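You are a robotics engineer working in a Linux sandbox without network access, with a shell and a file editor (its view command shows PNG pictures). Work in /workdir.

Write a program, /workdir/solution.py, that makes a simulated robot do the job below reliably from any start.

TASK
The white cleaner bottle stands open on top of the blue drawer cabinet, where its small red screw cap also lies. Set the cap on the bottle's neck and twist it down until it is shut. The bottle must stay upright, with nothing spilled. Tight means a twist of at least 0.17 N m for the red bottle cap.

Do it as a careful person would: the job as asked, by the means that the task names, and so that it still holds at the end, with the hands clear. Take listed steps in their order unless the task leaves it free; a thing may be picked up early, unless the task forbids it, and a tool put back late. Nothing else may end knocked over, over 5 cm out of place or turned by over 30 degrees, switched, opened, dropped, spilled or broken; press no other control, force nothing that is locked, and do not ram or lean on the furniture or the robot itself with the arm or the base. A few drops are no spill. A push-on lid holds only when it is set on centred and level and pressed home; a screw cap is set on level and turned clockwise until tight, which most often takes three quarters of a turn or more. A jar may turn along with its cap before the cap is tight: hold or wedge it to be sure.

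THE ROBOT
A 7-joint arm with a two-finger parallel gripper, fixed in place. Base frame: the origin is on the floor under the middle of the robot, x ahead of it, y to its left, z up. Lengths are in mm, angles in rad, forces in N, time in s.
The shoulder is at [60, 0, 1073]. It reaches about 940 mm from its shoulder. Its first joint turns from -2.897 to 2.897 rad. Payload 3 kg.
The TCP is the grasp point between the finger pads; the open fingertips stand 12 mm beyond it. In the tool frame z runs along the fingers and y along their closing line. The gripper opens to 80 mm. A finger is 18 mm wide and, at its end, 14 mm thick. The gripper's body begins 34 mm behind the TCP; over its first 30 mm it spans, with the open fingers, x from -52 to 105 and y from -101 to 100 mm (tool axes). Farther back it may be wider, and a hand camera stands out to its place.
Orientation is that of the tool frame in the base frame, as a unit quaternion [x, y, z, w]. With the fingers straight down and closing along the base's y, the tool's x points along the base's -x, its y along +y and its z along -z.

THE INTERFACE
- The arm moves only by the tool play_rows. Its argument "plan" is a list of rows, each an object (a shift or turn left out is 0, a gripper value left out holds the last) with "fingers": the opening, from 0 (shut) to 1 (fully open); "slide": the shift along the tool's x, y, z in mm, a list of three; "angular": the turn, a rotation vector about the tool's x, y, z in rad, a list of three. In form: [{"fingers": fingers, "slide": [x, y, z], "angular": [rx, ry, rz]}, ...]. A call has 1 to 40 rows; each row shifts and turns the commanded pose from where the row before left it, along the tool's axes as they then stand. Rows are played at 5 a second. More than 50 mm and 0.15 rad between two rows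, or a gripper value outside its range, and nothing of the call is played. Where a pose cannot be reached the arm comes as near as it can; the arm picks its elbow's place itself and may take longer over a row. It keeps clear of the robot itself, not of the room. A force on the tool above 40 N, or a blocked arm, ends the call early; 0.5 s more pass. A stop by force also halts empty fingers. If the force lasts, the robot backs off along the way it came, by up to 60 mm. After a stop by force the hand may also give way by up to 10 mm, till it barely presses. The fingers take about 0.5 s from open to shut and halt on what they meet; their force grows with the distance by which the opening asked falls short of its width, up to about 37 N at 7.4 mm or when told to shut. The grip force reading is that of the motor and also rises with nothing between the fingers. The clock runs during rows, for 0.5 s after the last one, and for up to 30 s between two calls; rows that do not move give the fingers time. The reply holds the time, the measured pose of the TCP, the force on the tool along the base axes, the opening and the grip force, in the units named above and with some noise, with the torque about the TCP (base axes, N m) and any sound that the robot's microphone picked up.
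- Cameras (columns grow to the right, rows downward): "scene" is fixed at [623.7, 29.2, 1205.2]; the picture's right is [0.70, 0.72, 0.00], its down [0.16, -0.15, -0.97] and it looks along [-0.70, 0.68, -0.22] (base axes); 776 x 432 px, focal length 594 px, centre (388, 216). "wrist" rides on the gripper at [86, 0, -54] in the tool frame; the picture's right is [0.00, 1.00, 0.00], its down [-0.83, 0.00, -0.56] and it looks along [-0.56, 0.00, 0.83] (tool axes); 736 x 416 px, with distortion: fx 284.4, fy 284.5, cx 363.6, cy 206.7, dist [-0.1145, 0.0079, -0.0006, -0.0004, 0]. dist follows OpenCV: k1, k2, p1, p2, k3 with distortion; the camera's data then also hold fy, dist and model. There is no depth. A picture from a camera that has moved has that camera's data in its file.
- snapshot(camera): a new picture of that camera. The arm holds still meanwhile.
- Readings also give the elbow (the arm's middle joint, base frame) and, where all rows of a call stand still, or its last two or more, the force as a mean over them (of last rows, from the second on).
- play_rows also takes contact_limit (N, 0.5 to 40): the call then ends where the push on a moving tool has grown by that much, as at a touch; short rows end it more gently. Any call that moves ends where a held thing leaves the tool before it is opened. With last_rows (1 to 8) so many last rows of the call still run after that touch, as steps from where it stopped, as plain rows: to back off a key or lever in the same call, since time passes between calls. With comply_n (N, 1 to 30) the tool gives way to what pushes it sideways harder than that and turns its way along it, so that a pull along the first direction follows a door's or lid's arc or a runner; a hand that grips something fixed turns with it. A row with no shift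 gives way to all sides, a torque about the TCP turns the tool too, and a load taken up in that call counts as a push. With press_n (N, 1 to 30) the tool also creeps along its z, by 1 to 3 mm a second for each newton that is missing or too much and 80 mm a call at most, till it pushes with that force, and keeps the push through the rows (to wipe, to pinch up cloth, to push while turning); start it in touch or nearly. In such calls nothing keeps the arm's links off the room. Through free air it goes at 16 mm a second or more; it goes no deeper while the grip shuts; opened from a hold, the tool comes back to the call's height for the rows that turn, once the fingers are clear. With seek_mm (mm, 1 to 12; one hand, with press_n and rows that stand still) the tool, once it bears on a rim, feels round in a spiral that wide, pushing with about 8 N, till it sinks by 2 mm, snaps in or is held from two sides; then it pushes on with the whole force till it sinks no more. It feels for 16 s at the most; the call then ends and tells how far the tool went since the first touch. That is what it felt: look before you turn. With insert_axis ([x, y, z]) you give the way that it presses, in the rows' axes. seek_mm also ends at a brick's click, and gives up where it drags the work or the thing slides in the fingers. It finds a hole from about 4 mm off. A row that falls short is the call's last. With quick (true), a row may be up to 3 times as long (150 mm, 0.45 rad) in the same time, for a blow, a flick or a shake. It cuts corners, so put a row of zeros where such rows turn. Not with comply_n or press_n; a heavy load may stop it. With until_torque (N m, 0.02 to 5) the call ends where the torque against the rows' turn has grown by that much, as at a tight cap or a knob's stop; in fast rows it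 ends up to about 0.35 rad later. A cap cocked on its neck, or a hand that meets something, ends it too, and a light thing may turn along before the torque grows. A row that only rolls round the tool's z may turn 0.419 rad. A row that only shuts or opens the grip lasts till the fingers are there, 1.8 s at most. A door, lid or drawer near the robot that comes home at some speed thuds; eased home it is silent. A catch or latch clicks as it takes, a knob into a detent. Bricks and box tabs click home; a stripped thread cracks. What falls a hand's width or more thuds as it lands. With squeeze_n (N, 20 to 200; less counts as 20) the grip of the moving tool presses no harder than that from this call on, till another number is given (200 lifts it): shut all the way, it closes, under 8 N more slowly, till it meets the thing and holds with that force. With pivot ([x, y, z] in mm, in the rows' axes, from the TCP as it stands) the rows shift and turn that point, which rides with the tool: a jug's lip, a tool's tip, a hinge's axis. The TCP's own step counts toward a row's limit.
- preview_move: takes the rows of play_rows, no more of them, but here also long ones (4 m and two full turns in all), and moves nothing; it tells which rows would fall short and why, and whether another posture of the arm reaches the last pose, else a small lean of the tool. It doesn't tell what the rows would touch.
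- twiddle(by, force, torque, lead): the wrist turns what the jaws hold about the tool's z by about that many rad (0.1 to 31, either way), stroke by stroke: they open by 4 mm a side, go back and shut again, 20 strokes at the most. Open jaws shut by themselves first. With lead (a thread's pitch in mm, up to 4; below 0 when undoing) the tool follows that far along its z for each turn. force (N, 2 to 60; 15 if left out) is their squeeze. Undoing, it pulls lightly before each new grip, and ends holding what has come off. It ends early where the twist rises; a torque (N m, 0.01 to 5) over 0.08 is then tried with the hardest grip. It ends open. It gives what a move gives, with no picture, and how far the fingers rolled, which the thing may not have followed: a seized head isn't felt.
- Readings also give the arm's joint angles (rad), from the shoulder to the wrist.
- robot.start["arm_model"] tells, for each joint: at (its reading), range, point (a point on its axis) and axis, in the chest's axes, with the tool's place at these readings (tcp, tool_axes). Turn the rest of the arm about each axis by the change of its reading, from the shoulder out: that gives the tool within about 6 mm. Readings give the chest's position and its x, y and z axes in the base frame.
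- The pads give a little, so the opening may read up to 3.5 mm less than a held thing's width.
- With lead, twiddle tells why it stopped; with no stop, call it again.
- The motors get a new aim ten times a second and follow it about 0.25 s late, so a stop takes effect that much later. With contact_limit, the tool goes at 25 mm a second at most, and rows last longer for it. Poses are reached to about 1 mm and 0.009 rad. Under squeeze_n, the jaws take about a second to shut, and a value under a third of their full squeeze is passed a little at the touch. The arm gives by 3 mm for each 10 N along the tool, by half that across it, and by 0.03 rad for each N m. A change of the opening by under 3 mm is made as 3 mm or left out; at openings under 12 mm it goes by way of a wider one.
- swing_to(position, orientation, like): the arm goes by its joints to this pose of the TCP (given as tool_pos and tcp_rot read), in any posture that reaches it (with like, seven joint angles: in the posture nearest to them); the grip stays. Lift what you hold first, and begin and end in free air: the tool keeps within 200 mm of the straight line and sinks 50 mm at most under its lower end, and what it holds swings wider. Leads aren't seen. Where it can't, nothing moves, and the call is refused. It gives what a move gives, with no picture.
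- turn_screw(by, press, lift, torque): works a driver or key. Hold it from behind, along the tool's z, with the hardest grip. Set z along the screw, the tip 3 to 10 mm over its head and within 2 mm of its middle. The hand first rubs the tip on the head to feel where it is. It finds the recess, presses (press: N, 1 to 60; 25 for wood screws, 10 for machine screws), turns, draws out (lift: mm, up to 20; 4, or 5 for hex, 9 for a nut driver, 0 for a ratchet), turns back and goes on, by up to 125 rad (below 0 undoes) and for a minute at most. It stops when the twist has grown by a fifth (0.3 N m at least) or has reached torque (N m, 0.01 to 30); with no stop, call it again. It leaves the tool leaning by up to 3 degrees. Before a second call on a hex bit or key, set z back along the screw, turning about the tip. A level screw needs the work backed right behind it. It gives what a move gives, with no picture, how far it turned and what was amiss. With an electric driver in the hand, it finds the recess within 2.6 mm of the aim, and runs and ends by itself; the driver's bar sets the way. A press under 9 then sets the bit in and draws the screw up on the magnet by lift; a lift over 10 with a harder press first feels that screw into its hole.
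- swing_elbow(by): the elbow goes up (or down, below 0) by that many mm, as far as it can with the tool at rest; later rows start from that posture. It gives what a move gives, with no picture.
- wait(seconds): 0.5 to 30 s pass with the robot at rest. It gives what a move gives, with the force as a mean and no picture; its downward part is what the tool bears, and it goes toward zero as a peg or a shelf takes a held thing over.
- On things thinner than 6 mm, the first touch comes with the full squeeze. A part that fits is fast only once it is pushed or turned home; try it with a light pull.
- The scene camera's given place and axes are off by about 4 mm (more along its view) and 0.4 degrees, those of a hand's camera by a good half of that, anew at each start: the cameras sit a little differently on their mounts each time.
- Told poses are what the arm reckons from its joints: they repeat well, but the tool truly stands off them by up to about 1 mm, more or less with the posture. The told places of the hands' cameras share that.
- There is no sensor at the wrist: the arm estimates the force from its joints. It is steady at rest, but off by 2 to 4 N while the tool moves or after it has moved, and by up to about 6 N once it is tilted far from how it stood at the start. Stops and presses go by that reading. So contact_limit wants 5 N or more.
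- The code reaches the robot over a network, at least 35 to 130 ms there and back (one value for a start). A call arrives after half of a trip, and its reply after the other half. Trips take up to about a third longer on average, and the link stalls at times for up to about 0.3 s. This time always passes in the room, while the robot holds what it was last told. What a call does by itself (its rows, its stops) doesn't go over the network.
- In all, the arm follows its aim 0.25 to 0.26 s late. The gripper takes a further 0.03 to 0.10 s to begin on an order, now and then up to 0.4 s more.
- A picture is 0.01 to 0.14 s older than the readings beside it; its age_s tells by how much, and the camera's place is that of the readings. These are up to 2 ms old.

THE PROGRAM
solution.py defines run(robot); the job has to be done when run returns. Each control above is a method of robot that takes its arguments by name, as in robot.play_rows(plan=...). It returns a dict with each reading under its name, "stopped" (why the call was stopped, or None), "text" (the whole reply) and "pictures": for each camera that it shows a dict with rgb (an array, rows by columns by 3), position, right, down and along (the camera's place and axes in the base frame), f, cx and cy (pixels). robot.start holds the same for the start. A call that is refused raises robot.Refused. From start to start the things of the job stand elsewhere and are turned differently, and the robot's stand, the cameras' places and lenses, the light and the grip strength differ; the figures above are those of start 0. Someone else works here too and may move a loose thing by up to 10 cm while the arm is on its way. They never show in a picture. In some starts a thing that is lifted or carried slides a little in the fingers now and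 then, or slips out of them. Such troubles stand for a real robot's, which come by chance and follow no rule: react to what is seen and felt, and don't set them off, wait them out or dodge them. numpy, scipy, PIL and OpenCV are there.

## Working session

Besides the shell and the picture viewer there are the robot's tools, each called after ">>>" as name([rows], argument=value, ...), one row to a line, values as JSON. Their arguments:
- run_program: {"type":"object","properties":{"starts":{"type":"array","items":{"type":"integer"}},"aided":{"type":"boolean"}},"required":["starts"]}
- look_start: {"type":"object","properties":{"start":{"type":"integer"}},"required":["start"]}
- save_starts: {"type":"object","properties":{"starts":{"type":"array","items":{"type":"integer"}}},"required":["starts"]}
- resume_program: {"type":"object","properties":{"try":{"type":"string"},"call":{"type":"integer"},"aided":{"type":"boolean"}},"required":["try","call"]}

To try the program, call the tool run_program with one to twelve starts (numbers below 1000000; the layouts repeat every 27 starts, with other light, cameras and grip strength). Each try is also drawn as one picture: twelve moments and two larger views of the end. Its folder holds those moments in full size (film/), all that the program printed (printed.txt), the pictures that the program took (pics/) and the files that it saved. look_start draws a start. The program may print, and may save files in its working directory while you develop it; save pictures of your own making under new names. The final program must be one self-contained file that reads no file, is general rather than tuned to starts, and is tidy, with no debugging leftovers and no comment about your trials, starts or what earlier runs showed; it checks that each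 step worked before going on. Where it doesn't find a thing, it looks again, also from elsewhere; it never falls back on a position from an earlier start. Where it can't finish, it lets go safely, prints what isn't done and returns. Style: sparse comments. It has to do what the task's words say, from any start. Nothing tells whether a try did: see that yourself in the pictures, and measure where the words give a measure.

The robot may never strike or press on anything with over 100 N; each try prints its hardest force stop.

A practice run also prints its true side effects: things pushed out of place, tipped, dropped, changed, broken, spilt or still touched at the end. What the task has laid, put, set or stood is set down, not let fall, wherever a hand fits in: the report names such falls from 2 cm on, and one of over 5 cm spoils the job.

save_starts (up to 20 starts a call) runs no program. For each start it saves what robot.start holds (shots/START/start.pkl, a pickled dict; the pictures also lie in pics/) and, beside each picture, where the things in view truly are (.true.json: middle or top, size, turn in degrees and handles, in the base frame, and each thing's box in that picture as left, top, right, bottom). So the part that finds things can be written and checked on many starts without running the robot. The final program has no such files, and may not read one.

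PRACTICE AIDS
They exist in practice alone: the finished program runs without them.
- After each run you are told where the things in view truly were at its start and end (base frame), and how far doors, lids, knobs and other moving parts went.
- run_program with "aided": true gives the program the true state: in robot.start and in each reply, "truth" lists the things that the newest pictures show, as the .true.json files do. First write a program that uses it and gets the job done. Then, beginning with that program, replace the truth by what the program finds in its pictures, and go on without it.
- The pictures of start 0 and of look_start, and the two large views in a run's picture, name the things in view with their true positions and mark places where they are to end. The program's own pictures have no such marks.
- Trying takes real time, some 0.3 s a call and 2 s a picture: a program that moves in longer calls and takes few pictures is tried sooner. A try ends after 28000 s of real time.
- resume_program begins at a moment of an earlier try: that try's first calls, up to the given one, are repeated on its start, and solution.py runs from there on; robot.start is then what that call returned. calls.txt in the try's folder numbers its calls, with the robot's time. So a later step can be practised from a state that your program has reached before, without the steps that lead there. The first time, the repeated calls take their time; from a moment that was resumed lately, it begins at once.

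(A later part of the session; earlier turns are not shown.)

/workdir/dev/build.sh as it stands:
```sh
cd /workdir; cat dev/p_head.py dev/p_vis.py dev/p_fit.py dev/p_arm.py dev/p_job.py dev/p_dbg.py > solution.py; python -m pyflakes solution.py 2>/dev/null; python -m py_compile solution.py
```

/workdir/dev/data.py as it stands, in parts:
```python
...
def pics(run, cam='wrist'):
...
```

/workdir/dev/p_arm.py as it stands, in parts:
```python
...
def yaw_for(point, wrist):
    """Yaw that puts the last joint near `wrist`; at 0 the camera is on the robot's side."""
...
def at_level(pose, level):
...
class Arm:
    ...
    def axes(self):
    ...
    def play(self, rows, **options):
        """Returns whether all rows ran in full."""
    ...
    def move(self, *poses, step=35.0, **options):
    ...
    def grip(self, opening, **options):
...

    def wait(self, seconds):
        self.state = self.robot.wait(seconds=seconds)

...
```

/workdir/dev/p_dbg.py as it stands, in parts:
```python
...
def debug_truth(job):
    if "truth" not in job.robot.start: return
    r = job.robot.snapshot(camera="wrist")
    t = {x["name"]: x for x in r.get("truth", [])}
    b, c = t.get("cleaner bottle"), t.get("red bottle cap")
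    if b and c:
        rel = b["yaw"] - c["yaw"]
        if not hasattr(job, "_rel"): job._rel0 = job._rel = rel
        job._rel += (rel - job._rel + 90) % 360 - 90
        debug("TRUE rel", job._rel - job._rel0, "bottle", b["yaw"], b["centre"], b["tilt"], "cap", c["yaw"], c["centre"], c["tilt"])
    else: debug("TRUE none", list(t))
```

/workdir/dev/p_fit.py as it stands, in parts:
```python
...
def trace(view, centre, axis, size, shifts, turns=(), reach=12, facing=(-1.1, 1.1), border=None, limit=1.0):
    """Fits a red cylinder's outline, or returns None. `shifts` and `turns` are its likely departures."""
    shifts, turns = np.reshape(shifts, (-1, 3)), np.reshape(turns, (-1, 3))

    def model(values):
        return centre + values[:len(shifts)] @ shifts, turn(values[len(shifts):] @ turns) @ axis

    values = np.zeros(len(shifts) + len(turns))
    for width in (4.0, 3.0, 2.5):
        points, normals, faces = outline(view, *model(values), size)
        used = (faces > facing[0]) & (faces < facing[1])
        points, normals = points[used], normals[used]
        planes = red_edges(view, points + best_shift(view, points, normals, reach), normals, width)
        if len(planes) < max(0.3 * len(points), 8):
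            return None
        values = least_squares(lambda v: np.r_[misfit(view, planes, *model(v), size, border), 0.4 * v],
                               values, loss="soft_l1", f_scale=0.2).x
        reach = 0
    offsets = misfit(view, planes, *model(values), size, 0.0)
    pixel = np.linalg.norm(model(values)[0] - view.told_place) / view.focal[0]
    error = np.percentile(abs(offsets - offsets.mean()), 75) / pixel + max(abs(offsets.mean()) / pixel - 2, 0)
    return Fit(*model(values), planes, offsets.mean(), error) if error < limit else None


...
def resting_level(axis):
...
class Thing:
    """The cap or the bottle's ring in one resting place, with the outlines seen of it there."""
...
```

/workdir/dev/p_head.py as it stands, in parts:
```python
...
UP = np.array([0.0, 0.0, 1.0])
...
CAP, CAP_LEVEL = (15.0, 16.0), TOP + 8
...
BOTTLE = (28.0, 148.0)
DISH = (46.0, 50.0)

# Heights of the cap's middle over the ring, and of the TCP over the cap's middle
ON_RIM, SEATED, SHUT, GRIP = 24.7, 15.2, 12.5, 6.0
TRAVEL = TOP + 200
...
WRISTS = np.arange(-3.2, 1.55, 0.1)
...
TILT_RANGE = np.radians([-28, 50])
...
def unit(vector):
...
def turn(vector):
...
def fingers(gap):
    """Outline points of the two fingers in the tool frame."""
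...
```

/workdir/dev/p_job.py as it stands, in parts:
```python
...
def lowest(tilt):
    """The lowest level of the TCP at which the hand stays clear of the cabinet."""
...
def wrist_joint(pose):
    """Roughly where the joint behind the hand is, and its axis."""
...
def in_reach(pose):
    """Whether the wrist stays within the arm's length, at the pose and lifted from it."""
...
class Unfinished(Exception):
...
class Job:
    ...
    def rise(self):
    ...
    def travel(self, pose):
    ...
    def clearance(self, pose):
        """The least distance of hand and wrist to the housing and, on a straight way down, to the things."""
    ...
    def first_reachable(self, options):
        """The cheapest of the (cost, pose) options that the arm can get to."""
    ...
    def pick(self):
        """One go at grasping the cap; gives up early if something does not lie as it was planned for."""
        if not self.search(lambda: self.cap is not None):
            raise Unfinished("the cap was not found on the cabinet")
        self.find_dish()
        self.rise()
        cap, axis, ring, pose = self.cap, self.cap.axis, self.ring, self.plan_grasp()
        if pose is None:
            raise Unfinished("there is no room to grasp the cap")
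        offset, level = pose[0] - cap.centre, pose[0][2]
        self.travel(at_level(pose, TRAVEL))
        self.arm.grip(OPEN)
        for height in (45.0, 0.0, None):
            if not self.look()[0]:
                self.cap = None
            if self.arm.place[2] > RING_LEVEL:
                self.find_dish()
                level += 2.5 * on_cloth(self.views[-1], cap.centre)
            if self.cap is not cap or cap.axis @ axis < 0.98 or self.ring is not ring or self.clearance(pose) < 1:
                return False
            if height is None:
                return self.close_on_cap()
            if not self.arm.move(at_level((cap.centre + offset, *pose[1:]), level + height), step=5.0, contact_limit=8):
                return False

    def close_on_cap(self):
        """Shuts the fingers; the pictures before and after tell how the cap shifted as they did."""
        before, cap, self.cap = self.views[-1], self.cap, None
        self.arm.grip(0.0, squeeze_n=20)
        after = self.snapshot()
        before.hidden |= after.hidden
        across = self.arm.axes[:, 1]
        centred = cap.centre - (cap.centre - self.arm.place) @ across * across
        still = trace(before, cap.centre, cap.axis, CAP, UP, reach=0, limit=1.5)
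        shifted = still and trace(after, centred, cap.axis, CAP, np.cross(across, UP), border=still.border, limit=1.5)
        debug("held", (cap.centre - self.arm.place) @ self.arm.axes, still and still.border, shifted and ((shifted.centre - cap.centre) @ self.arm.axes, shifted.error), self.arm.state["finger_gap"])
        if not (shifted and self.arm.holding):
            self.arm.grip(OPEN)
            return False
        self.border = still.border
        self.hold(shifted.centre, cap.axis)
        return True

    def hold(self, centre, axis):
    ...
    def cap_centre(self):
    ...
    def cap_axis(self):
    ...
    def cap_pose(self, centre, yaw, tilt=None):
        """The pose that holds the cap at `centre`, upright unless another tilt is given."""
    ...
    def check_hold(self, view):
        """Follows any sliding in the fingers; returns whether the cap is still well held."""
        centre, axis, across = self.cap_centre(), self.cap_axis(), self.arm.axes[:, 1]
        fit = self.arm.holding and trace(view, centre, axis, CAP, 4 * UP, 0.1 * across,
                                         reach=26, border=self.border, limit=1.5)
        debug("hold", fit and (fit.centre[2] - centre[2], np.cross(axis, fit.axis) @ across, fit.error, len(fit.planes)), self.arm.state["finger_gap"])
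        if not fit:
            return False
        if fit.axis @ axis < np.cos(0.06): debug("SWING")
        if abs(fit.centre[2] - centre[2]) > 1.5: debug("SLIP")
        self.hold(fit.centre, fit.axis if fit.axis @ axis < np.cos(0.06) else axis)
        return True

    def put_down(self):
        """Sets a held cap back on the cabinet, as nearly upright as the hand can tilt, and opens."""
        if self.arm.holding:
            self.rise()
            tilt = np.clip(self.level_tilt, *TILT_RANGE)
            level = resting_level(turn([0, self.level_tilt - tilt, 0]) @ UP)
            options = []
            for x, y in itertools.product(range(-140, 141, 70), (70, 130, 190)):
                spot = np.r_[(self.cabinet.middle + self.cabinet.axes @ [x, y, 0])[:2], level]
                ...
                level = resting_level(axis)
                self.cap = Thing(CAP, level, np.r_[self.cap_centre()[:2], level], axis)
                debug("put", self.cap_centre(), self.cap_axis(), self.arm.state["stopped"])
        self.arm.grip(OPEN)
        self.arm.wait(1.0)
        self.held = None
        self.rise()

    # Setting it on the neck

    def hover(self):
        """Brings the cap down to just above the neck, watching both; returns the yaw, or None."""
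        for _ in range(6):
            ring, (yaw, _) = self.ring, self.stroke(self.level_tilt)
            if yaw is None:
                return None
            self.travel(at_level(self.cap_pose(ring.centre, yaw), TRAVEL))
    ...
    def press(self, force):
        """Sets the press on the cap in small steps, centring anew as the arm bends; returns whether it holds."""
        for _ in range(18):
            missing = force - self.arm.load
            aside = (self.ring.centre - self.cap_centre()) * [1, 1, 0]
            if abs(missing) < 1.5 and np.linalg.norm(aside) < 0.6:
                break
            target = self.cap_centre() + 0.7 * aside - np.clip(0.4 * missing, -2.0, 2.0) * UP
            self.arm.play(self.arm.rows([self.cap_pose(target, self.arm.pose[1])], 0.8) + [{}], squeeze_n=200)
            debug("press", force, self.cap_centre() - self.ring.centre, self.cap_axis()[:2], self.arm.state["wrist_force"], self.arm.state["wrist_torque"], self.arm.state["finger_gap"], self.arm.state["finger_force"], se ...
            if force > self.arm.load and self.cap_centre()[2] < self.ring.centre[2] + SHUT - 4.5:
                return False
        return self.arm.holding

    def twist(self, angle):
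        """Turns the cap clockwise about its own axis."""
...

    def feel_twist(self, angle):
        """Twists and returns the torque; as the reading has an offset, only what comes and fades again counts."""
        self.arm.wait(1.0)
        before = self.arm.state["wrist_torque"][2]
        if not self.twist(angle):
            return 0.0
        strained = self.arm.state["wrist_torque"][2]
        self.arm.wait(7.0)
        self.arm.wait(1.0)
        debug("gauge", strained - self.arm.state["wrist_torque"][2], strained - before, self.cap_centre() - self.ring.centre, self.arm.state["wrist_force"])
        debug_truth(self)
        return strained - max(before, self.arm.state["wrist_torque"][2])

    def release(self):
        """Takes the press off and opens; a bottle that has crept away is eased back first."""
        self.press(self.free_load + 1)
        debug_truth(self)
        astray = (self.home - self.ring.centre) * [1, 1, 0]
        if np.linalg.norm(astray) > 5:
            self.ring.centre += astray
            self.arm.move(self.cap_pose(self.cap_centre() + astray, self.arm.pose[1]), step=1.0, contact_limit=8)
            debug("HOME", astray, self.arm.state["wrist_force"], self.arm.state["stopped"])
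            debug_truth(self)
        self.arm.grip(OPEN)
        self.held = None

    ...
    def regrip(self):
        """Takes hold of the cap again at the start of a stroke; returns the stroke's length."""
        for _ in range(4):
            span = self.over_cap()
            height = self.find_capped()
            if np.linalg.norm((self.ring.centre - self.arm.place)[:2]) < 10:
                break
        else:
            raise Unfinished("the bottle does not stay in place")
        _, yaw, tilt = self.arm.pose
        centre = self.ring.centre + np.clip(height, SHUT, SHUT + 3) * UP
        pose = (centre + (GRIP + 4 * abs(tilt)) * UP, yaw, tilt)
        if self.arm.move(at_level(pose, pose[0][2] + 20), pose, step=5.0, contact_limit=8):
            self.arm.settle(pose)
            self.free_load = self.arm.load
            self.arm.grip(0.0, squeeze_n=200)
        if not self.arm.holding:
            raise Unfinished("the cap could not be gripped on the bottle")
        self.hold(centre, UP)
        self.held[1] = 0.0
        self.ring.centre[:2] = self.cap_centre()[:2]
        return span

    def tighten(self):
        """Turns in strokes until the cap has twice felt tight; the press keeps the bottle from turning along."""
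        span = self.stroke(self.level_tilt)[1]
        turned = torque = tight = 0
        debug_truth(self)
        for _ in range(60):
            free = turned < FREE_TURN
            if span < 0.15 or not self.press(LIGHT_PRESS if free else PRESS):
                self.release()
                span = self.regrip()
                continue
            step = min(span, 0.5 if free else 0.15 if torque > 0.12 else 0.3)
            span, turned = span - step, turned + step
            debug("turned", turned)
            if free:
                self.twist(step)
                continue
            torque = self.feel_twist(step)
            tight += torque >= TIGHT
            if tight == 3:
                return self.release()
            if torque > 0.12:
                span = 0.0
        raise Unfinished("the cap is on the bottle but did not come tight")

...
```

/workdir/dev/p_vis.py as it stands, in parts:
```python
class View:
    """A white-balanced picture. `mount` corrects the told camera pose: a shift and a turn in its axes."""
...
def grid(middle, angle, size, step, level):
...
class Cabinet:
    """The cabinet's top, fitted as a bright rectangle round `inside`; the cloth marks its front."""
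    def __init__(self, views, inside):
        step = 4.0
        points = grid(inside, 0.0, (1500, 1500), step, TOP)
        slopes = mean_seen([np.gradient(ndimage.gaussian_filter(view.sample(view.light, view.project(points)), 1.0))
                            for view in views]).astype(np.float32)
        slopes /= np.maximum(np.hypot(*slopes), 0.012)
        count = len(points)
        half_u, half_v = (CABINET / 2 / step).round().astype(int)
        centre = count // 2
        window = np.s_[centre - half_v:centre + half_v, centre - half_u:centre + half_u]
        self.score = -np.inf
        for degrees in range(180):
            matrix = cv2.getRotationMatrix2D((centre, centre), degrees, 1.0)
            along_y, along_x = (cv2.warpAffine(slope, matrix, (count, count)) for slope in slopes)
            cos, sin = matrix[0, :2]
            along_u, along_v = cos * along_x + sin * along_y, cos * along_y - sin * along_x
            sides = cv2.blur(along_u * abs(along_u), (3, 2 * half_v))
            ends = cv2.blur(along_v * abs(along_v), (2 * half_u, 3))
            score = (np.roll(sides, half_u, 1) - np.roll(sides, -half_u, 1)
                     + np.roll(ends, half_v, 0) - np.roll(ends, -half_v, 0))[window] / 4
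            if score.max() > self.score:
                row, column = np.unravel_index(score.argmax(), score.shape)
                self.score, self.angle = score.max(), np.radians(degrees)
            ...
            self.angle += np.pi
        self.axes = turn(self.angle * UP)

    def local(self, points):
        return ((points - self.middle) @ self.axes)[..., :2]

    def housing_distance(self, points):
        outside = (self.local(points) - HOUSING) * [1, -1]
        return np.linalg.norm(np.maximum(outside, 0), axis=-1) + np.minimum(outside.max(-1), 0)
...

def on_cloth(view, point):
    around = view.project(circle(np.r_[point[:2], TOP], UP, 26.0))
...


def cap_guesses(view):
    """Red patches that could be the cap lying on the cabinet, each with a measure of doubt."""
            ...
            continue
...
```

View /tmp/a.png

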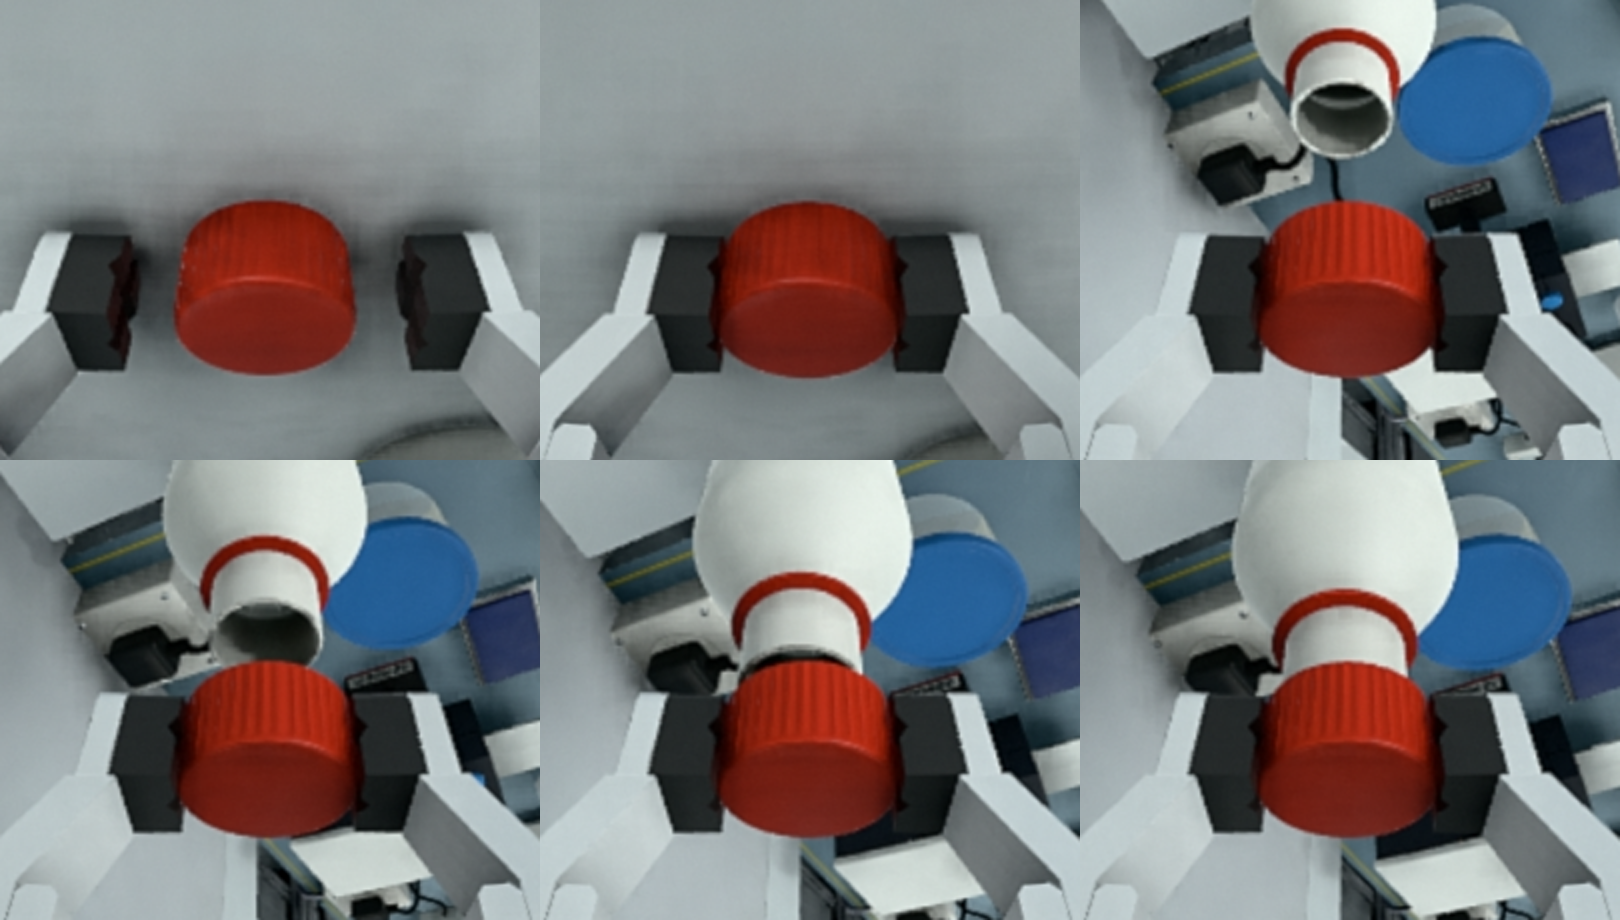

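```bash
cd /workdir; python - <<'EOF'
s=open('dev/p_job.py').read()
s=s.replace('''        fit = self.arm.holding and trace(view, centre, axis, CAP, 4 * UP, 0.1 * across,
                                         reach=26, border=self.border, limit=1.5)
        debug("hold", fit and (fit.centre[2] - centre[2], np.cross''','''        fit = self.arm.holding and trace(view, centre, axis, CAP, [4 * UP, across], 0.1 * across,
                                         reach=26, border=self.border, limit=1.5)
        debug("hold", fit and (fit.centre[2] - centre[2], (fit.centre - centre) @ across, np.cross''')
s=s.replace("self.hold(fit.centre, fit.axis if fit.axis","self.hold(np.r_[centre[:2], fit.centre[2]], fit.axis if fit.axis")
s=s.replace('''        self.arm.grip(OPEN)
        self.held = None

    def inspect''','''        self.arm.ease_open()
        self.held = None

    def inspect''')
s=s.replace('''        self.arm.grip(OPEN)
        self.arm.wait(1.0)
        self.held = None''','''        self.arm.ease_open()
        self.held = None''')
old=s[s.index('    def feel_twist(self, angle):'):s.index('    def release(self):')]
new='''    def feel_twist(self, angle):
        """Twists and returns the torque; its reading has an offset, so only what fades at rest counts."""
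        if not self.twist(angle):
            return 0.0
        strained = self.arm.state["wrist_torque"][2]
        self.arm.wait(7.0)
        self.arm.wait(1.0)
        debug("gauge", strained - self.arm.state["wrist_torque"][2], np.linalg.norm((self.cap_centre() - self.ring.centre)[:2]), self.arm.state["wrist_force"])
        debug_truth(self)
        return strained - self.arm.state["wrist_torque"][2]

'''
s=s.replace(old,new)
s=s.replace('''            if torque > 0.12:
                span = 0.0
''','''            if np.linalg.norm((self.cap_centre() - self.ring.centre)[:2]) > 1.2:
                span = 0.0
''')
open('dev/p_job.py','w').write(s)
a=open('dev/p_arm.py').read()
a=a.replace('''    def wait(self''','''    def ease_open(self):
        """Lets the grip fade before the fingers part, as a sudden release kicks what they held."""
        self.play([row for opening in (0.3, 0.34, 0.38, 0.42, OPEN) for row in ({"fingers": opening}, {}, {})])

    def wait(self''')
open('dev/p_arm.py','w').write(a)
f=open('dev/p_fit.py').read()
f=f.replace("max(0.3 * len(points), 8)","max(0.22 * len(points), 8)")
open('dev/p_fit.py','w').write(f)
EOF
cat > dev/off.py <<'EOF'
import sys
def debug(*a): pass
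def debug_truth(*a): pass
exec(''.join(open(f'/workdir/dev/p_{n}.py').read() for n in ('head','vis','fit','arm','job')))
def job(mid, ang, ring, dish):
    class R: start={}
    j=Job(R())
    c=Cabinet.__new__(Cabinet); c.middle=np.r_[mid,TOP]; c.angle=ang; c.axes=turn(ang*UP); j.cabinet=c
    j.ring=Thing(RING,RING_LEVEL,np.r_[ring,RING_LEVEL],UP); j.dish=np.r_[dish,850.]
    return j
EOF
python - <<'EOF'
import sys; sys.path.insert(0,'dev')
from off import *
j=job([240,783],0,[90,643],[344,770])
j.held=np.array([1.7,0,11.])
for tilt in np.radians([-28,20,30,36,40,45,50,60,70]):
    print(round(np.degrees(tilt)), round(lowest(tilt),1))
    for spot in ([240,560,812],[380,600,812]):
        o=[]
        for w in np.arange(-3.2,1.6,0.4):
            p=j.cap_pose(np.array(spot,float),yaw_for(spot,w),tilt); p=at_level(p,max(p[0][2],lowest(tilt)))
            joint,axis=wrist_joint(p)
            o.append(f'{j.clearance(p):.0f}/{joint[2]-800:.0f}{"" if in_reach(p) else "x"}')
        print('   ',*o)
EOF
grep -n "Cabinet\|middle" dev/p_job.py | head -20
```

```text
-28 817.0
    36/247 43/245 71/238 67/227 79/215 80/200 68/185 64/170 46/164 32/170 9/185 28/200 1/215
    32/247x 14/244x 21/237 33/227 64/214 79/199 67/184 65/170 79/164 46/170 26/184 14/199 24/214
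20 816.4
    47/186 40/189 20/198 18/209 21/220 31/230 43/239 14/244 32/246 42/244 73/239 67/230 61/220
    73/186 48/189 25/197 16/208 25/219 46/230 48/239 45/244 41/246 16/244 22/239 33/230 65/219
30 817.1
    51/156 40/162 16/177 4/193 -6/209 6/222 19/233 7/241 32/244 49/241 69/233 59/222 78/209
    67/156 55/161 28/176 16/192 16/207 25/221 25/233 32/241x 25/244x 10/241x 22/233 38/221 74/207
36 817.3
    45/136 33/144 16/165 -1/183 -18/199 -4/214 -2/226 6/236 32/239 51/236 58/226 54/214 73/199
    46/136 33/144 29/163 16/181 9/198 12/213 12/226x 22/235x 15/239x 7/235x 22/226x 42/213 71/198
40 817.3
    30/122 17/133 16/156 -2/176 -24/192 -11/207 -11/221 6/231 32/234 53/231 51/221 51/207 64/192
    30/122 18/132 27/154 16/174 5/190 3/206 3/220x 18/230x 9/234x 5/230x 22/220x 44/206 62/190
45 817.3
    9/103 -2/120 16/147 -1/166 -24/183 -19/198 -4/212 6/223 29/227 41/223 42/212 48/198 52/183
    10/103 -2/118 13/144 16/164 2/180 -9/196 -8/210x 15/222x 2/227x 2/222x 22/210x 47/196 49/180
50 818.0
    -13/85 -19/109 5/138 -2/157 -20/172 -18/186 -17/201 6/213 13/218x 28/213 35/201 47/186 39/172
    -11/85 -20/105 0/134 15/153 -6/169 -16/184 -10/200x 8/213x -6/218x -1/213x 23/200x 50/184 36/169
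60 829.4
    -50/63 -25/110 -3/133 -6/146 -27/158 -19/172 -14/187 6/202x 1/209x 13/202x 27/187 38/172 23/158
    -47/60 -34/101 -8/127 -11/142 -16/155 -22/169x -19/185x 0/201x -9/209x -0/201x 25/185x 35/169x 20/155
70 840.1
    21/155 -9/125 -8/126 -9/132 -25/139 -19/150 -18/165x 6/183x -9/194x -2/183x 25/165x 15/150 4/139
    -43/91 -21/112 -13/120 -23/127 -24/136 -28/147x -28/162x -18/182x -14/194x -1/182x 28/162x 11/147x 1/136
77:        self.held = None  # the cap's middle in the tool frame
146:            cabinet = Cabinet(views, place + 270 * bearing(angle))
164:                self.stand_over(self.cabinet.middle + self.cabinet.axes @ [*offset, 0], 1090, wrist)
359:                spot = np.r_[(self.cabinet.middle + self.cabinet.axes @ [x, y, 0])[:2], level]
482:        middle = self.ring.centre + (SHUT + 7) / 2 * UP
483:        for guess in (middle, self.cabinet.spot_cap([view], middle[2])[0]):
```

```bash
cd /workdir; python - <<'EOF'
import sys; sys.path.insert(0,'dev')
from off import *
from data import pics
V=[View(p,np.zeros(6)) for p in pics('runs/026_start15')[1:4]]
c=Cabinet(V,np.array([200,600,0.])); print(c.middle,c.angle,c.score)
j=job(c.middle[:2],c.angle,[90,643],[344,770])
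j.held=np.array([1.7,0,11.])
np.set_printoptions(linewidth=200)
for tilt in np.radians([36,43,50]):
    print(round(np.degrees(tilt)), round(lowest(tilt),1))
    for off in ([0,190],[0,70],[140,70],[140,130],[-140,70],[0,-50],[140,-50],[0,-200],[190,-100]):
        spot=np.r_[(c.middle+c.axes@[*off,0])[:2],812]
        o=[]
        for w in np.arange(-3.2,1.6,0.4):
            p=j.cap_pose(spot,yaw_for(spot,w),tilt); p=at_level(p,max(p[0][2],lowest(tilt)))
            q=(p[0],p[1],TILT_RANGE[0])
            o.append(f'{j.clearance(p):.0f}/{j.clearance(q):.0f}{"" if in_reach(p) else "x"}{"" if in_reach(q) else "y"}')
        print('   ',off,*o)
EOF
```

```text
[238. 586. 800.] 0.0 0.9695799044512712
36 817.3
    [0, 190] -3/-16y -15/-11y -25/-7y -19/-40y 8/-40xy 8/-17x -39/-11x -62/-11x -61/-5x -34/-8x -13/-14x -22/-11x -22/12xy
    [0, 70] 12/9y -16/-15y -24/-14 -19/23 -14/4 -12/3 -3/13x -2/13x 12/3x 9/3x 9/7x 8/-8 -6/-7
    [140, 70] 42/3y 19/-11y -3/-11y -16/-0 -16/19 -12/35x -13/48x -16/40x -8/27x -16/5x -9/-11x 11/-11x 39/0
    [140, 130] -17/-15y -26/-25y -26/-26y -28/-31y -22/-20xy -26/-9x -26/-8x -24/-19x -28/-31x -26/-26x -26/-25x -18/-16x -3/-22xy
    [-140, 70] -24/-27 -24/-25 -24/-24 -24/-26 -21/-26 -19/-24 -19/-25 -17/-26x -19/-24x -21/-24x -19/-24 -18/-24 -18/-26
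    [0, -50] 45/41 33/53 36/63 17/93 -10/92 -3/77 10/65 10/62 38/56 56/46 75/27 77/45 73/26
    [140, -50] 46/82 33/73 40/82 56/86 58/91 51/76 52/65 69/62 58/76 57/62 84/65 90/72 72/73
    [0, -200] 44/145 33/145 45/128 62/111 78/94 90/79 85/67 117/62 126/76 135/62 115/67 96/79 78/95
    [190, -100] 45/132 33/136 41/126 56/108 73/91 91/76 111/65 120/62 109/76 131/62 111/65 91/77 72/92
43 817.3
    [0, 190] -6/-15y -22/-12y -25/-7y -18/-41y 10/-41xy -7/-17x -60/-12x -86/-12x -84/-6x -49/-8x -13/-14x -28/-11x -28/11xy
    [0, 70] 12/9y -16/-14y -21/-13 -21/23 -22/5 -20/3 -3/12x -5/13x -4/3x -4/4x -1/7x 1/-7 -11/-7
    [140, 70] 19/3y 6/-12y -5/-12y -22/-1 -21/18 -17/35x -20/46x -20/39x -13/27x -22/4x -9/-12x 13/-12x 39/-1
    [140, 130] -16/-14y -25/-25y -26/-26y -31/-32y -28/-21xy -35/-10x -36/-8x -29/-20x -31/-31x -26/-26x -26/-25x -17/-16x -3/-23xy
    [-140, 70] -26/-27 -24/-25 -25/-24 -24/-25 -18/-26 -19/-24 -20/-24x -24/-26x -24/-24x -24/-24x -22/-24x -24/-25 -23/-26
    [0, -50] 17/41 6/53 21/62 10/93 -19/91 -16/76 -5/64 6/61 38/55 58/46 63/28 74/46 57/27
    [140, -50] 18/82 6/73 20/82 38/86 50/90 36/75 37/64 49/61x 46/75x 54/61x 84/64 74/72 55/74
    [0, -200] 15/146 8/144 29/127 47/110 63/93 59/78 51/66 98/61 122/75 123/61 100/66 81/78 63/94
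    [190, -100] 18/132 6/136 21/125 39/107 56/90 75/75 89/64 109/61 101/75x 120/61 95/64 74/76 55/91
50 818.0
    [0, 190] -11/-15y -22/-13y -22/-7y -21/-42y 11/-42xy -21/-17x -78/-13x -106/-13x -102/-7x -56/-8x -20/-14x -31/-11x -31/10xy
    [0, 70] -11/9y -21/-14y -22/-14 -25/23 -17/5 -24/3 -3/11x -11/13x -21/3x -21/5x -4/7x -6/-6 -11/-8
    [140, 70] -11/3y -21/-13y -1/-13y -28/-2 -23/16 -20/34x -24/45x -25/38x -20/26x -28/3x -10/-13x 16/-13x 35/0
    [140, 130] -15/-14y -25/-24y -26/-26y -32/-32y -29/-22xy -37/-10x -37/-9x -37/-20x -32/-32x -26/-26x -26/-25x -17/-15x -2/-24xy
    [-140, 70] -20/-27 -21/-24 -21/-25 -19/-25 -20/-26 -23/-24 -23/-24x -19/-25x -16/-25x -16/-23x -16/-25x -17/-26 -21/-26
    [0, -50] -13/41 -18/53 6/62 4/93 -26/90 -19/75 -12/63 4/60 33/55 46/46 54/28 57/46 40/28
    [140, -50] -12/83 -19/73 3/82 21/85 25/89 22/74 15/63 31/60x 35/74x 51/60x 76/63 55/72 37/74
    [0, -200] -19/146 -6/143 17/126 32/109 47/92 31/77 20/65 78/60 119/74 108/60 83/65 63/77 47/93
    [190, -100] -12/132 -19/136 3/124 22/106 38/89 56/74 64/63 94/60x 96/74x 104/60x 77/63 55/75 38/90
```

```bash
cd /workdir; python - <<'EOF'
v=open('dev/p_vis.py').read()
v=v.replace('''        self.axes = turn(self.angle * UP)

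''','''        self.axes = turn(self.angle * UP)
        self.cloth = top[cloth > 0.5]

    def cloth_share(self, point):
        return min((np.linalg.norm((self.cloth - point)[:, :2], axis=1) < 32).sum() / 44, 1)

''')
old=v[v.index('def on_cloth('):v.index('def cap_guesses')]
v=v.replace(old,'')
open('dev/p_vis.py','w').write(v)

s=open('dev/p_job.py').read()
s=s.replace('''        offset, level = pose[0] - cap.centre, pose[0][2]
''','''        offset, level = pose[0] - cap.centre, pose[0][2] + CLOTH * (self.cabinet.cloth_share(cap.centre) > 0)
''')
s=s.replace('''                level += 2.5 * on_cloth(self.views[-1], cap.centre)
''','')
s=s.replace("self.arm.grip(0.0, squeeze_n=20)","self.arm.grip(0.0)").replace("self.arm.grip(0.0, squeeze_n=200)","self.arm.grip(0.0)").replace(", squeeze_n=200)",")")
old=s[s.index('    def put_down(self):'):s.index('    # Setting it on the neck')]
new='''    def resting_poses(self):
        """Poses that set the held cap down as nearly upright as the hand can tilt, each with its cost."""
        tilt = np.clip(self.level_tilt, *TILT_RANGE)
        level = resting_level(turn([0, self.level_tilt - tilt, 0]) @ UP)
        for spot in grid(self.cabinet.middle, self.cabinet.angle, (280, 350), 70.0, level).reshape(-1, 3):
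            cloth = self.cabinet.cloth_share(spot)
            for yaw in yaw_for(spot, WRISTS[2:-2:3]):
                pose = self.cap_pose(spot, yaw, tilt)
                pose = at_level(pose, max(pose[0][2], lowest(tilt)) + CLOTH * (cloth > 0))
                poses = [pose, (pose[0], yaw, TILT_RANGE[0])]
                room = min(map(self.clearance, poses)) if all(map(in_reach, poses)) else 0
                if room > 10:
                    remote = np.linalg.norm(self.cabinet.local(spot)) / 50
                    yield abs(yaw - yaw_for(spot, -0.8)) + remote + 5 * (0 < cloth < 1) - min(room, 50) / 5, pose

    def put_down(self):
        """Sets a held cap back on the cabinet and opens the fingers."""
        if self.arm.holding:
            self.rise()
            pose = self.first_reachable(self.resting_poses())
            if pose is None:
                raise Unfinished("there is no room to put the cap down")
            level = pose[0][2]
            if self.travel(at_level(pose, TRAVEL)) and self.arm.move(at_level(pose, level + 25), step=5.0, contact_limit=8):
                self.arm.move(at_level(pose, max(level - 4, lowest(pose[2]) - 1)), step=2.0, contact_limit=6)
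                axis = self.cap_axis()
                axis = UP * np.sign(axis[2]) if abs(axis[2]) > 0.6 else unit(axis * [1, 1, 0])
                self.cap = Thing(CAP, resting_level(axis), np.r_[self.cap_centre()[:2], resting_level(axis)], axis)
                debug("put", self.cap_centre(), self.cap_axis(), self.arm.state["stopped"])
                debug_truth(self)
        self.arm.ease_open()
        self.held = None
        self.rise()

'''
s=s.replace(old,new)
open('dev/p_job.py','w').write(s)
h=open('dev/p_head.py').read()
h=h.replace("DISH = (46.0, 50.0)\n","DISH = (46.0, 50.0)\nCLOTH = 2.5\n")
open('dev/p_head.py','w').write(h)
d=open('dev/p_dbg.py').read()
d=d.replace('else: debug("TRUE none", list(t))','else: debug("TRUE none", c)')
open('dev/p_dbg.py','w').write(d)
EOF
grep -n squeeze dev/p_*.py | grep -v _v; sh dev/build.sh
```

```text
(no output)
```

>>> run_program(starts=[15,7,24,18,19,20,21,23], aided=true)

```text
start 15: the program ran to its end; ended at 353 s after 210 calls; force stops 0; side effects: none; picture: runs/029_start15/film.png
truly, at the start (base frame, mm): cleaner bottle middle [90.0, 643.0, 874.0], turned -4.0 degrees; blue wiping cloth middle [242.0, 482.0, 801.0], its own corners [[116.0, 360.0, 801.0], [355.0, 355.0, 802.0], [362.0, 597.0, 801.0], [123.0, 601.0, 801.0]], 100% lying open
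truly, at the end (base frame, mm): cleaner bottle middle [90.0, 642.0, 874.0], turned -60.0 degrees; red bottle cap middle [90.0, 642.0, 944.0], turned 14.0 degrees; blue wiping cloth middle [242.0, 482.0, 801.0], its own corners [[116.0, 360.0, 801.0], [355.0, 355.0, 802.0], [362.0, 597.0, 801.0], [123.0, 601.0, 801.0]], 100% lying open; steel dish middle [344.0, 770.0, 825.0], turned 0.0 degrees; tub lid middle [-140.0, 750.0, 776.0], turned 0.0 degrees
truly, parts that move: top cabinet drawer slides from 0 (shut) to 420 (open) mm: 0 at the start, 0 to 0 on the way, 0 at the end
The cap is on the bottle and tight.

start 7: the program ran to its end; ended at 289 s after 182 calls; force stops 0; side effects: none; picture: runs/029_start7/film.png
truly, at the start (base frame, mm): cleaner bottle middle [26.0, 685.0, 874.0], turned 126.0 degrees
truly, at the end (base frame, mm): cleaner bottle middle [25.0, 683.0, 874.0], turned 102.0 degrees; red bottle cap middle [25.0, 683.0, 944.0], turned 155.0 degrees; tub lid middle [-140.0, 750.0, 776.0], turned 0.0 degrees; parts tub middle [-140.0, 750.0, 749.0], turned 0.0 degrees; sponge middle [-140.0, 580.0, 736.0]; blue wiping cloth middle [242.0, 482.0, 801.0], its own corners [[116.0, 360.0, 801.0], [355.0, 355.0, 802.0], [362.0, 597.0, 801.0], [123.0, 601.0, 801.0]], 100% lying open
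truly, parts that move: print button slides from 0 (shut) to 3 (open) mm: -0 at the start, -0 to -0 on the way, -0 at the end
The cap is on the bottle and tight.

start 24: the program ran to its end; ended at 320 s after 184 calls; force stops 0; side effects: none; picture: runs/029_start24/film.png
truly, at the start (base frame, mm): cleaner bottle middle [337.0, 383.0, 874.0], turned -168.0 degrees
truly, at the end (base frame, mm): cleaner bottle middle [333.0, 383.0, 874.0], turned 169.0 degrees; red bottle cap middle [333.0, 383.0, 944.0], turned 50.0 degrees; steel dish middle [293.0, 477.0, 825.0], turned -135.0 degrees
The cap is on the bottle and tight.

start 18: the program ran to its end; ended at 329 s after 197 calls; force stops 0; side effects: none; picture: runs/029_start18/film.png
truly, at the start (base frame, mm): cleaner bottle middle [209.0, 735.0, 874.0], turned 12.0 degrees; sponge middle [-40.0, 580.0, 736.0]
truly, at the end (base frame, mm): cleaner bottle middle [210.0, 735.0, 874.0], turned -29.0 degrees; red bottle cap middle [210.0, 735.0, 944.0], turned 108.0 degrees; steel dish middle [420.0, 770.0, 825.0], turned 0.0 degrees; tub lid middle [-40.0, 750.0, 776.0], turned 0.0 degrees; blue wiping cloth middle [342.0, 482.0, 801.0], its own corners [[216.0, 360.0, 801.0], [455.0, 355.0, 802.0], [462.0, 597.0, 801.0], [223.0, 601.0, 801.0]], 100% lying open
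truly, parts that move: top cabinet drawer slides from 0 (shut) to 420 (open) mm: 0 at the start, 0 to 0 on the way, 0 at the end
The cap is on the bottle and tight.

start 19: the program ran to its end; ended at 264 s after 152 calls; force stops 0; side effects: none; picture: runs/029_start19/film.png
truly, at the start (base frame, mm): cleaner bottle middle [236.0, 736.0, 874.0], turned 121.0 degrees; blue wiping cloth middle [292.0, 532.0, 801.0], its own corners [[166.0, 410.0, 801.0], [405.0, 405.0, 802.0], [412.0, 647.0, 801.0], [173.0, 651.0, 801.0]], 100% lying open
truly, at the end (base frame, mm): cleaner bottle middle [238.0, 738.0, 874.0], turned 80.0 degrees; red bottle cap middle [238.0, 738.0, 944.0], turned -160.0 degrees; steel dish middle [270.0, 859.0, 825.0], turned 0.0 degrees; blue wiping cloth middle [292.0, 532.0, 801.0], its own corners [[166.0, 410.0, 801.0], [405.0, 405.0, 802.0], [412.0, 647.0, 801.0], [173.0, 651.0, 801.0]], 100% lying open
truly, parts that move: top cabinet drawer slides from 0 (shut) to 420 (open) mm: 0 at the start, 0 to 0 on the way, 0 at the end; middle cabinet drawer slides from 0 (shut) to 420 (open) mm: 0 at the start, 0 to 0 on the way, 0 at the end
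The cap is on the bottle and tight.

start 20: the program ran to its end; ended at 258 s after 150 calls; force stops 0; side effects: none; picture: runs/029_start20/film.png
truly, at the start (base frame, mm): cleaner bottle middle [242.0, 693.0, 874.0], turned 146.0 degrees; blue wiping cloth middle [242.0, 482.0, 801.0], its own corners [[116.0, 360.0, 801.0], [355.0, 355.0, 802.0], [362.0, 597.0, 801.0], [123.0, 601.0, 801.0]], 100% lying open
truly, at the end (base frame, mm): cleaner bottle middle [241.0, 693.0, 874.0], turned 123.0 degrees; red bottle cap middle [241.0, 693.0, 944.0], turned 173.0 degrees; steel dish middle [220.0, 813.0, 825.0], turned 0.0 degrees; blue wiping cloth middle [242.0, 482.0, 801.0], its own corners [[116.0, 360.0, 801.0], [355.0, 355.0, 802.0], [362.0, 597.0, 801.0], [123.0, 601.0, 801.0]], 100% lying open
truly, parts that move: top cabinet drawer slides from 0 (shut) to 420 (open) mm: 0 at the start, 0 to 0 on the way, 0 at the end; middle cabinet drawer slides from 0 (shut) to 420 (open) mm: 0 at the start, 0 to 0 on the way, 0 at the end
The cap is on the bottle and tight.

start 21: the program ran to its end; ended at 638 s after 401 calls; force stops 0; side effects: none; picture: runs/029_start21/film.png
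truly, at the start (base frame, mm): cleaner bottle middle [74.0, 779.0, 874.0], turned 29.0 degrees; blue wiping cloth middle [242.0, 482.0, 801.0], its own corners [[116.0, 360.0, 801.0], [355.0, 355.0, 802.0], [362.0, 597.0, 801.0], [123.0, 601.0, 801.0]], 100% lying open; red bottle cap middle [68.0, 670.0, 808.0], turned 0.0 degrees
truly, at the end (base frame, mm): cleaner bottle middle [75.0, 783.0, 874.0], turned -22.0 degrees; red bottle cap middle [75.0, 783.0, 944.0], turned 100.0 degrees; steel dish middle [188.0, 770.0, 825.0], turned 0.0 degrees; tub lid middle [-140.0, 750.0, 776.0], turned 0.0 degrees; parts tub middle [-140.0, 750.0, 749.0], turned 0.0 degrees; blue wiping cloth middle [242.0, 482.0, 801.0], its own corners [[116.0, 360.0, 801.0], [355.0, 355.0, 802.0], [362.0, 597.0, 801.0], [123.0, 601.0, 801.0]], 100% lying open
truly, parts that move: print button slides from 0 (shut) to 3 (open) mm: -0 at the start, -0 to -0 on the way, -0 at the end
The cap is on the bottle and tight.

start 23: the program ran to its end; ended at 261 s after 150 calls; force stops 0; side effects: none; picture: runs/029_start23/film.png
truly, at the start (base frame, mm): cleaner bottle middle [317.0, 702.0, 874.0], turned 91.0 degrees; blue wiping cloth middle [342.0, 482.0, 801.0], its own corners [[216.0, 360.0, 801.0], [455.0, 355.0, 802.0], [462.0, 597.0, 801.0], [223.0, 601.0, 801.0]], 100% lying open; red bottle cap middle [200.0, 756.0, 808.0], turned 0.0 degrees; top cabinet drawer middle [340.0, 474.0, 670.0], slid to 0.0 (shut 0.0, open 420.0)
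truly, at the end (base frame, mm): cleaner bottle middle [314.0, 701.0, 874.0], turned 70.0 degrees; red bottle cap middle [314.0, 701.0, 944.0], turned -143.0 degrees; steel dish middle [320.0, 856.0, 825.0], turned 0.0 degrees; blue wiping cloth middle [342.0, 482.0, 801.0], its own corners [[216.0, 360.0, 801.0], [455.0, 355.0, 802.0], [462.0, 597.0, 801.0], [223.0, 601.0, 801.0]], 100% lying open
truly, parts that move: top cabinet drawer slides from 0 (shut) to 420 (open) mm: 0 at the start, 0 to 0 on the way, 0 at the end
The cap is on the bottle and tight.
```

```bash
cd /workdir && python dev/sum.py 029 && wc -l dev/p_*.py solution.py
```

```text
start7 G t26 t26 t26 t26 t26 t26 t26 t26 t17 | | g.03/.15 (231) g.08/.35 (248) g.19/.87 (261) g.19/1.01 (263) g.21/.98 (263) | OK
start15 G STOP( stopped in row 5: the held thing left the to) [C@37s>214,673 t0] LOST G w t24 t24 t23 t23 t24 t14 [B@181s>85,638 t0] | H | g.01/.33 (200) g.01/.35 (218) g.02/.25 (235) g.10/.31 (251) g.19/.62 (262) g.22/.29 (263) g.24/.42 (263) | OK
start18 G t14 | | g.05/.56 (234) g.11/.88 (250) g.21/.88 (261) g.15/.86 (262) g.21/1.20 (263) | g.17/.44 (263) g.20/.50 (264) H | OK
start19 G s t24 t15 | | g.06/.66 (223) g.01/.40 (240) g.09/.21 (256) g.25/.49 (262) g.26/.30 (263) g.29/.89 (263) | OK
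start20 G w t14 | | g.00/.54 (223) g.00/.46 (240) g.23/.25 (257) g.24/.43 (263) g.26/.41 (263) | OK
start21 G w s t15 | | g.03/.08 (221) g-.13/.25 (238) g.15/.48 (254) g.19/.78 (260) g.14/.80 (259) | g.16/.83 (260) | g.17/1.28 (260) | g.19/.66 (261) H | g.06/.28 (261) | | g.17/.29 (261) | g.18/1.12 (261) | OK
start23 G t25 t16 s | | g.02/.44 (232) g.10/.32 (248) g.21/.50 (261) g.19/.51 (263) g.23/.41 (264) | OK
start24 G STOP( stopped in row 10: the held thing left the t) [C@43s>307,577 t0] LOST G t25 t16 H | | g.01/.65 (231) | g.09/.57 (247) g.22/.94 (260) g.19/.95 (262) g.24/1.37 (262) | OK
   105 dev/p_arm.py
    38 dev/p_dbg.py
   134 dev/p_fit.py
    68 dev/p_head.py
   606 dev/p_job.py
   476 dev/p_job_v1.py
   577 dev/p_job_v2.py
   173 dev/p_vis.py
  1124 solution.py
  3301 total
```

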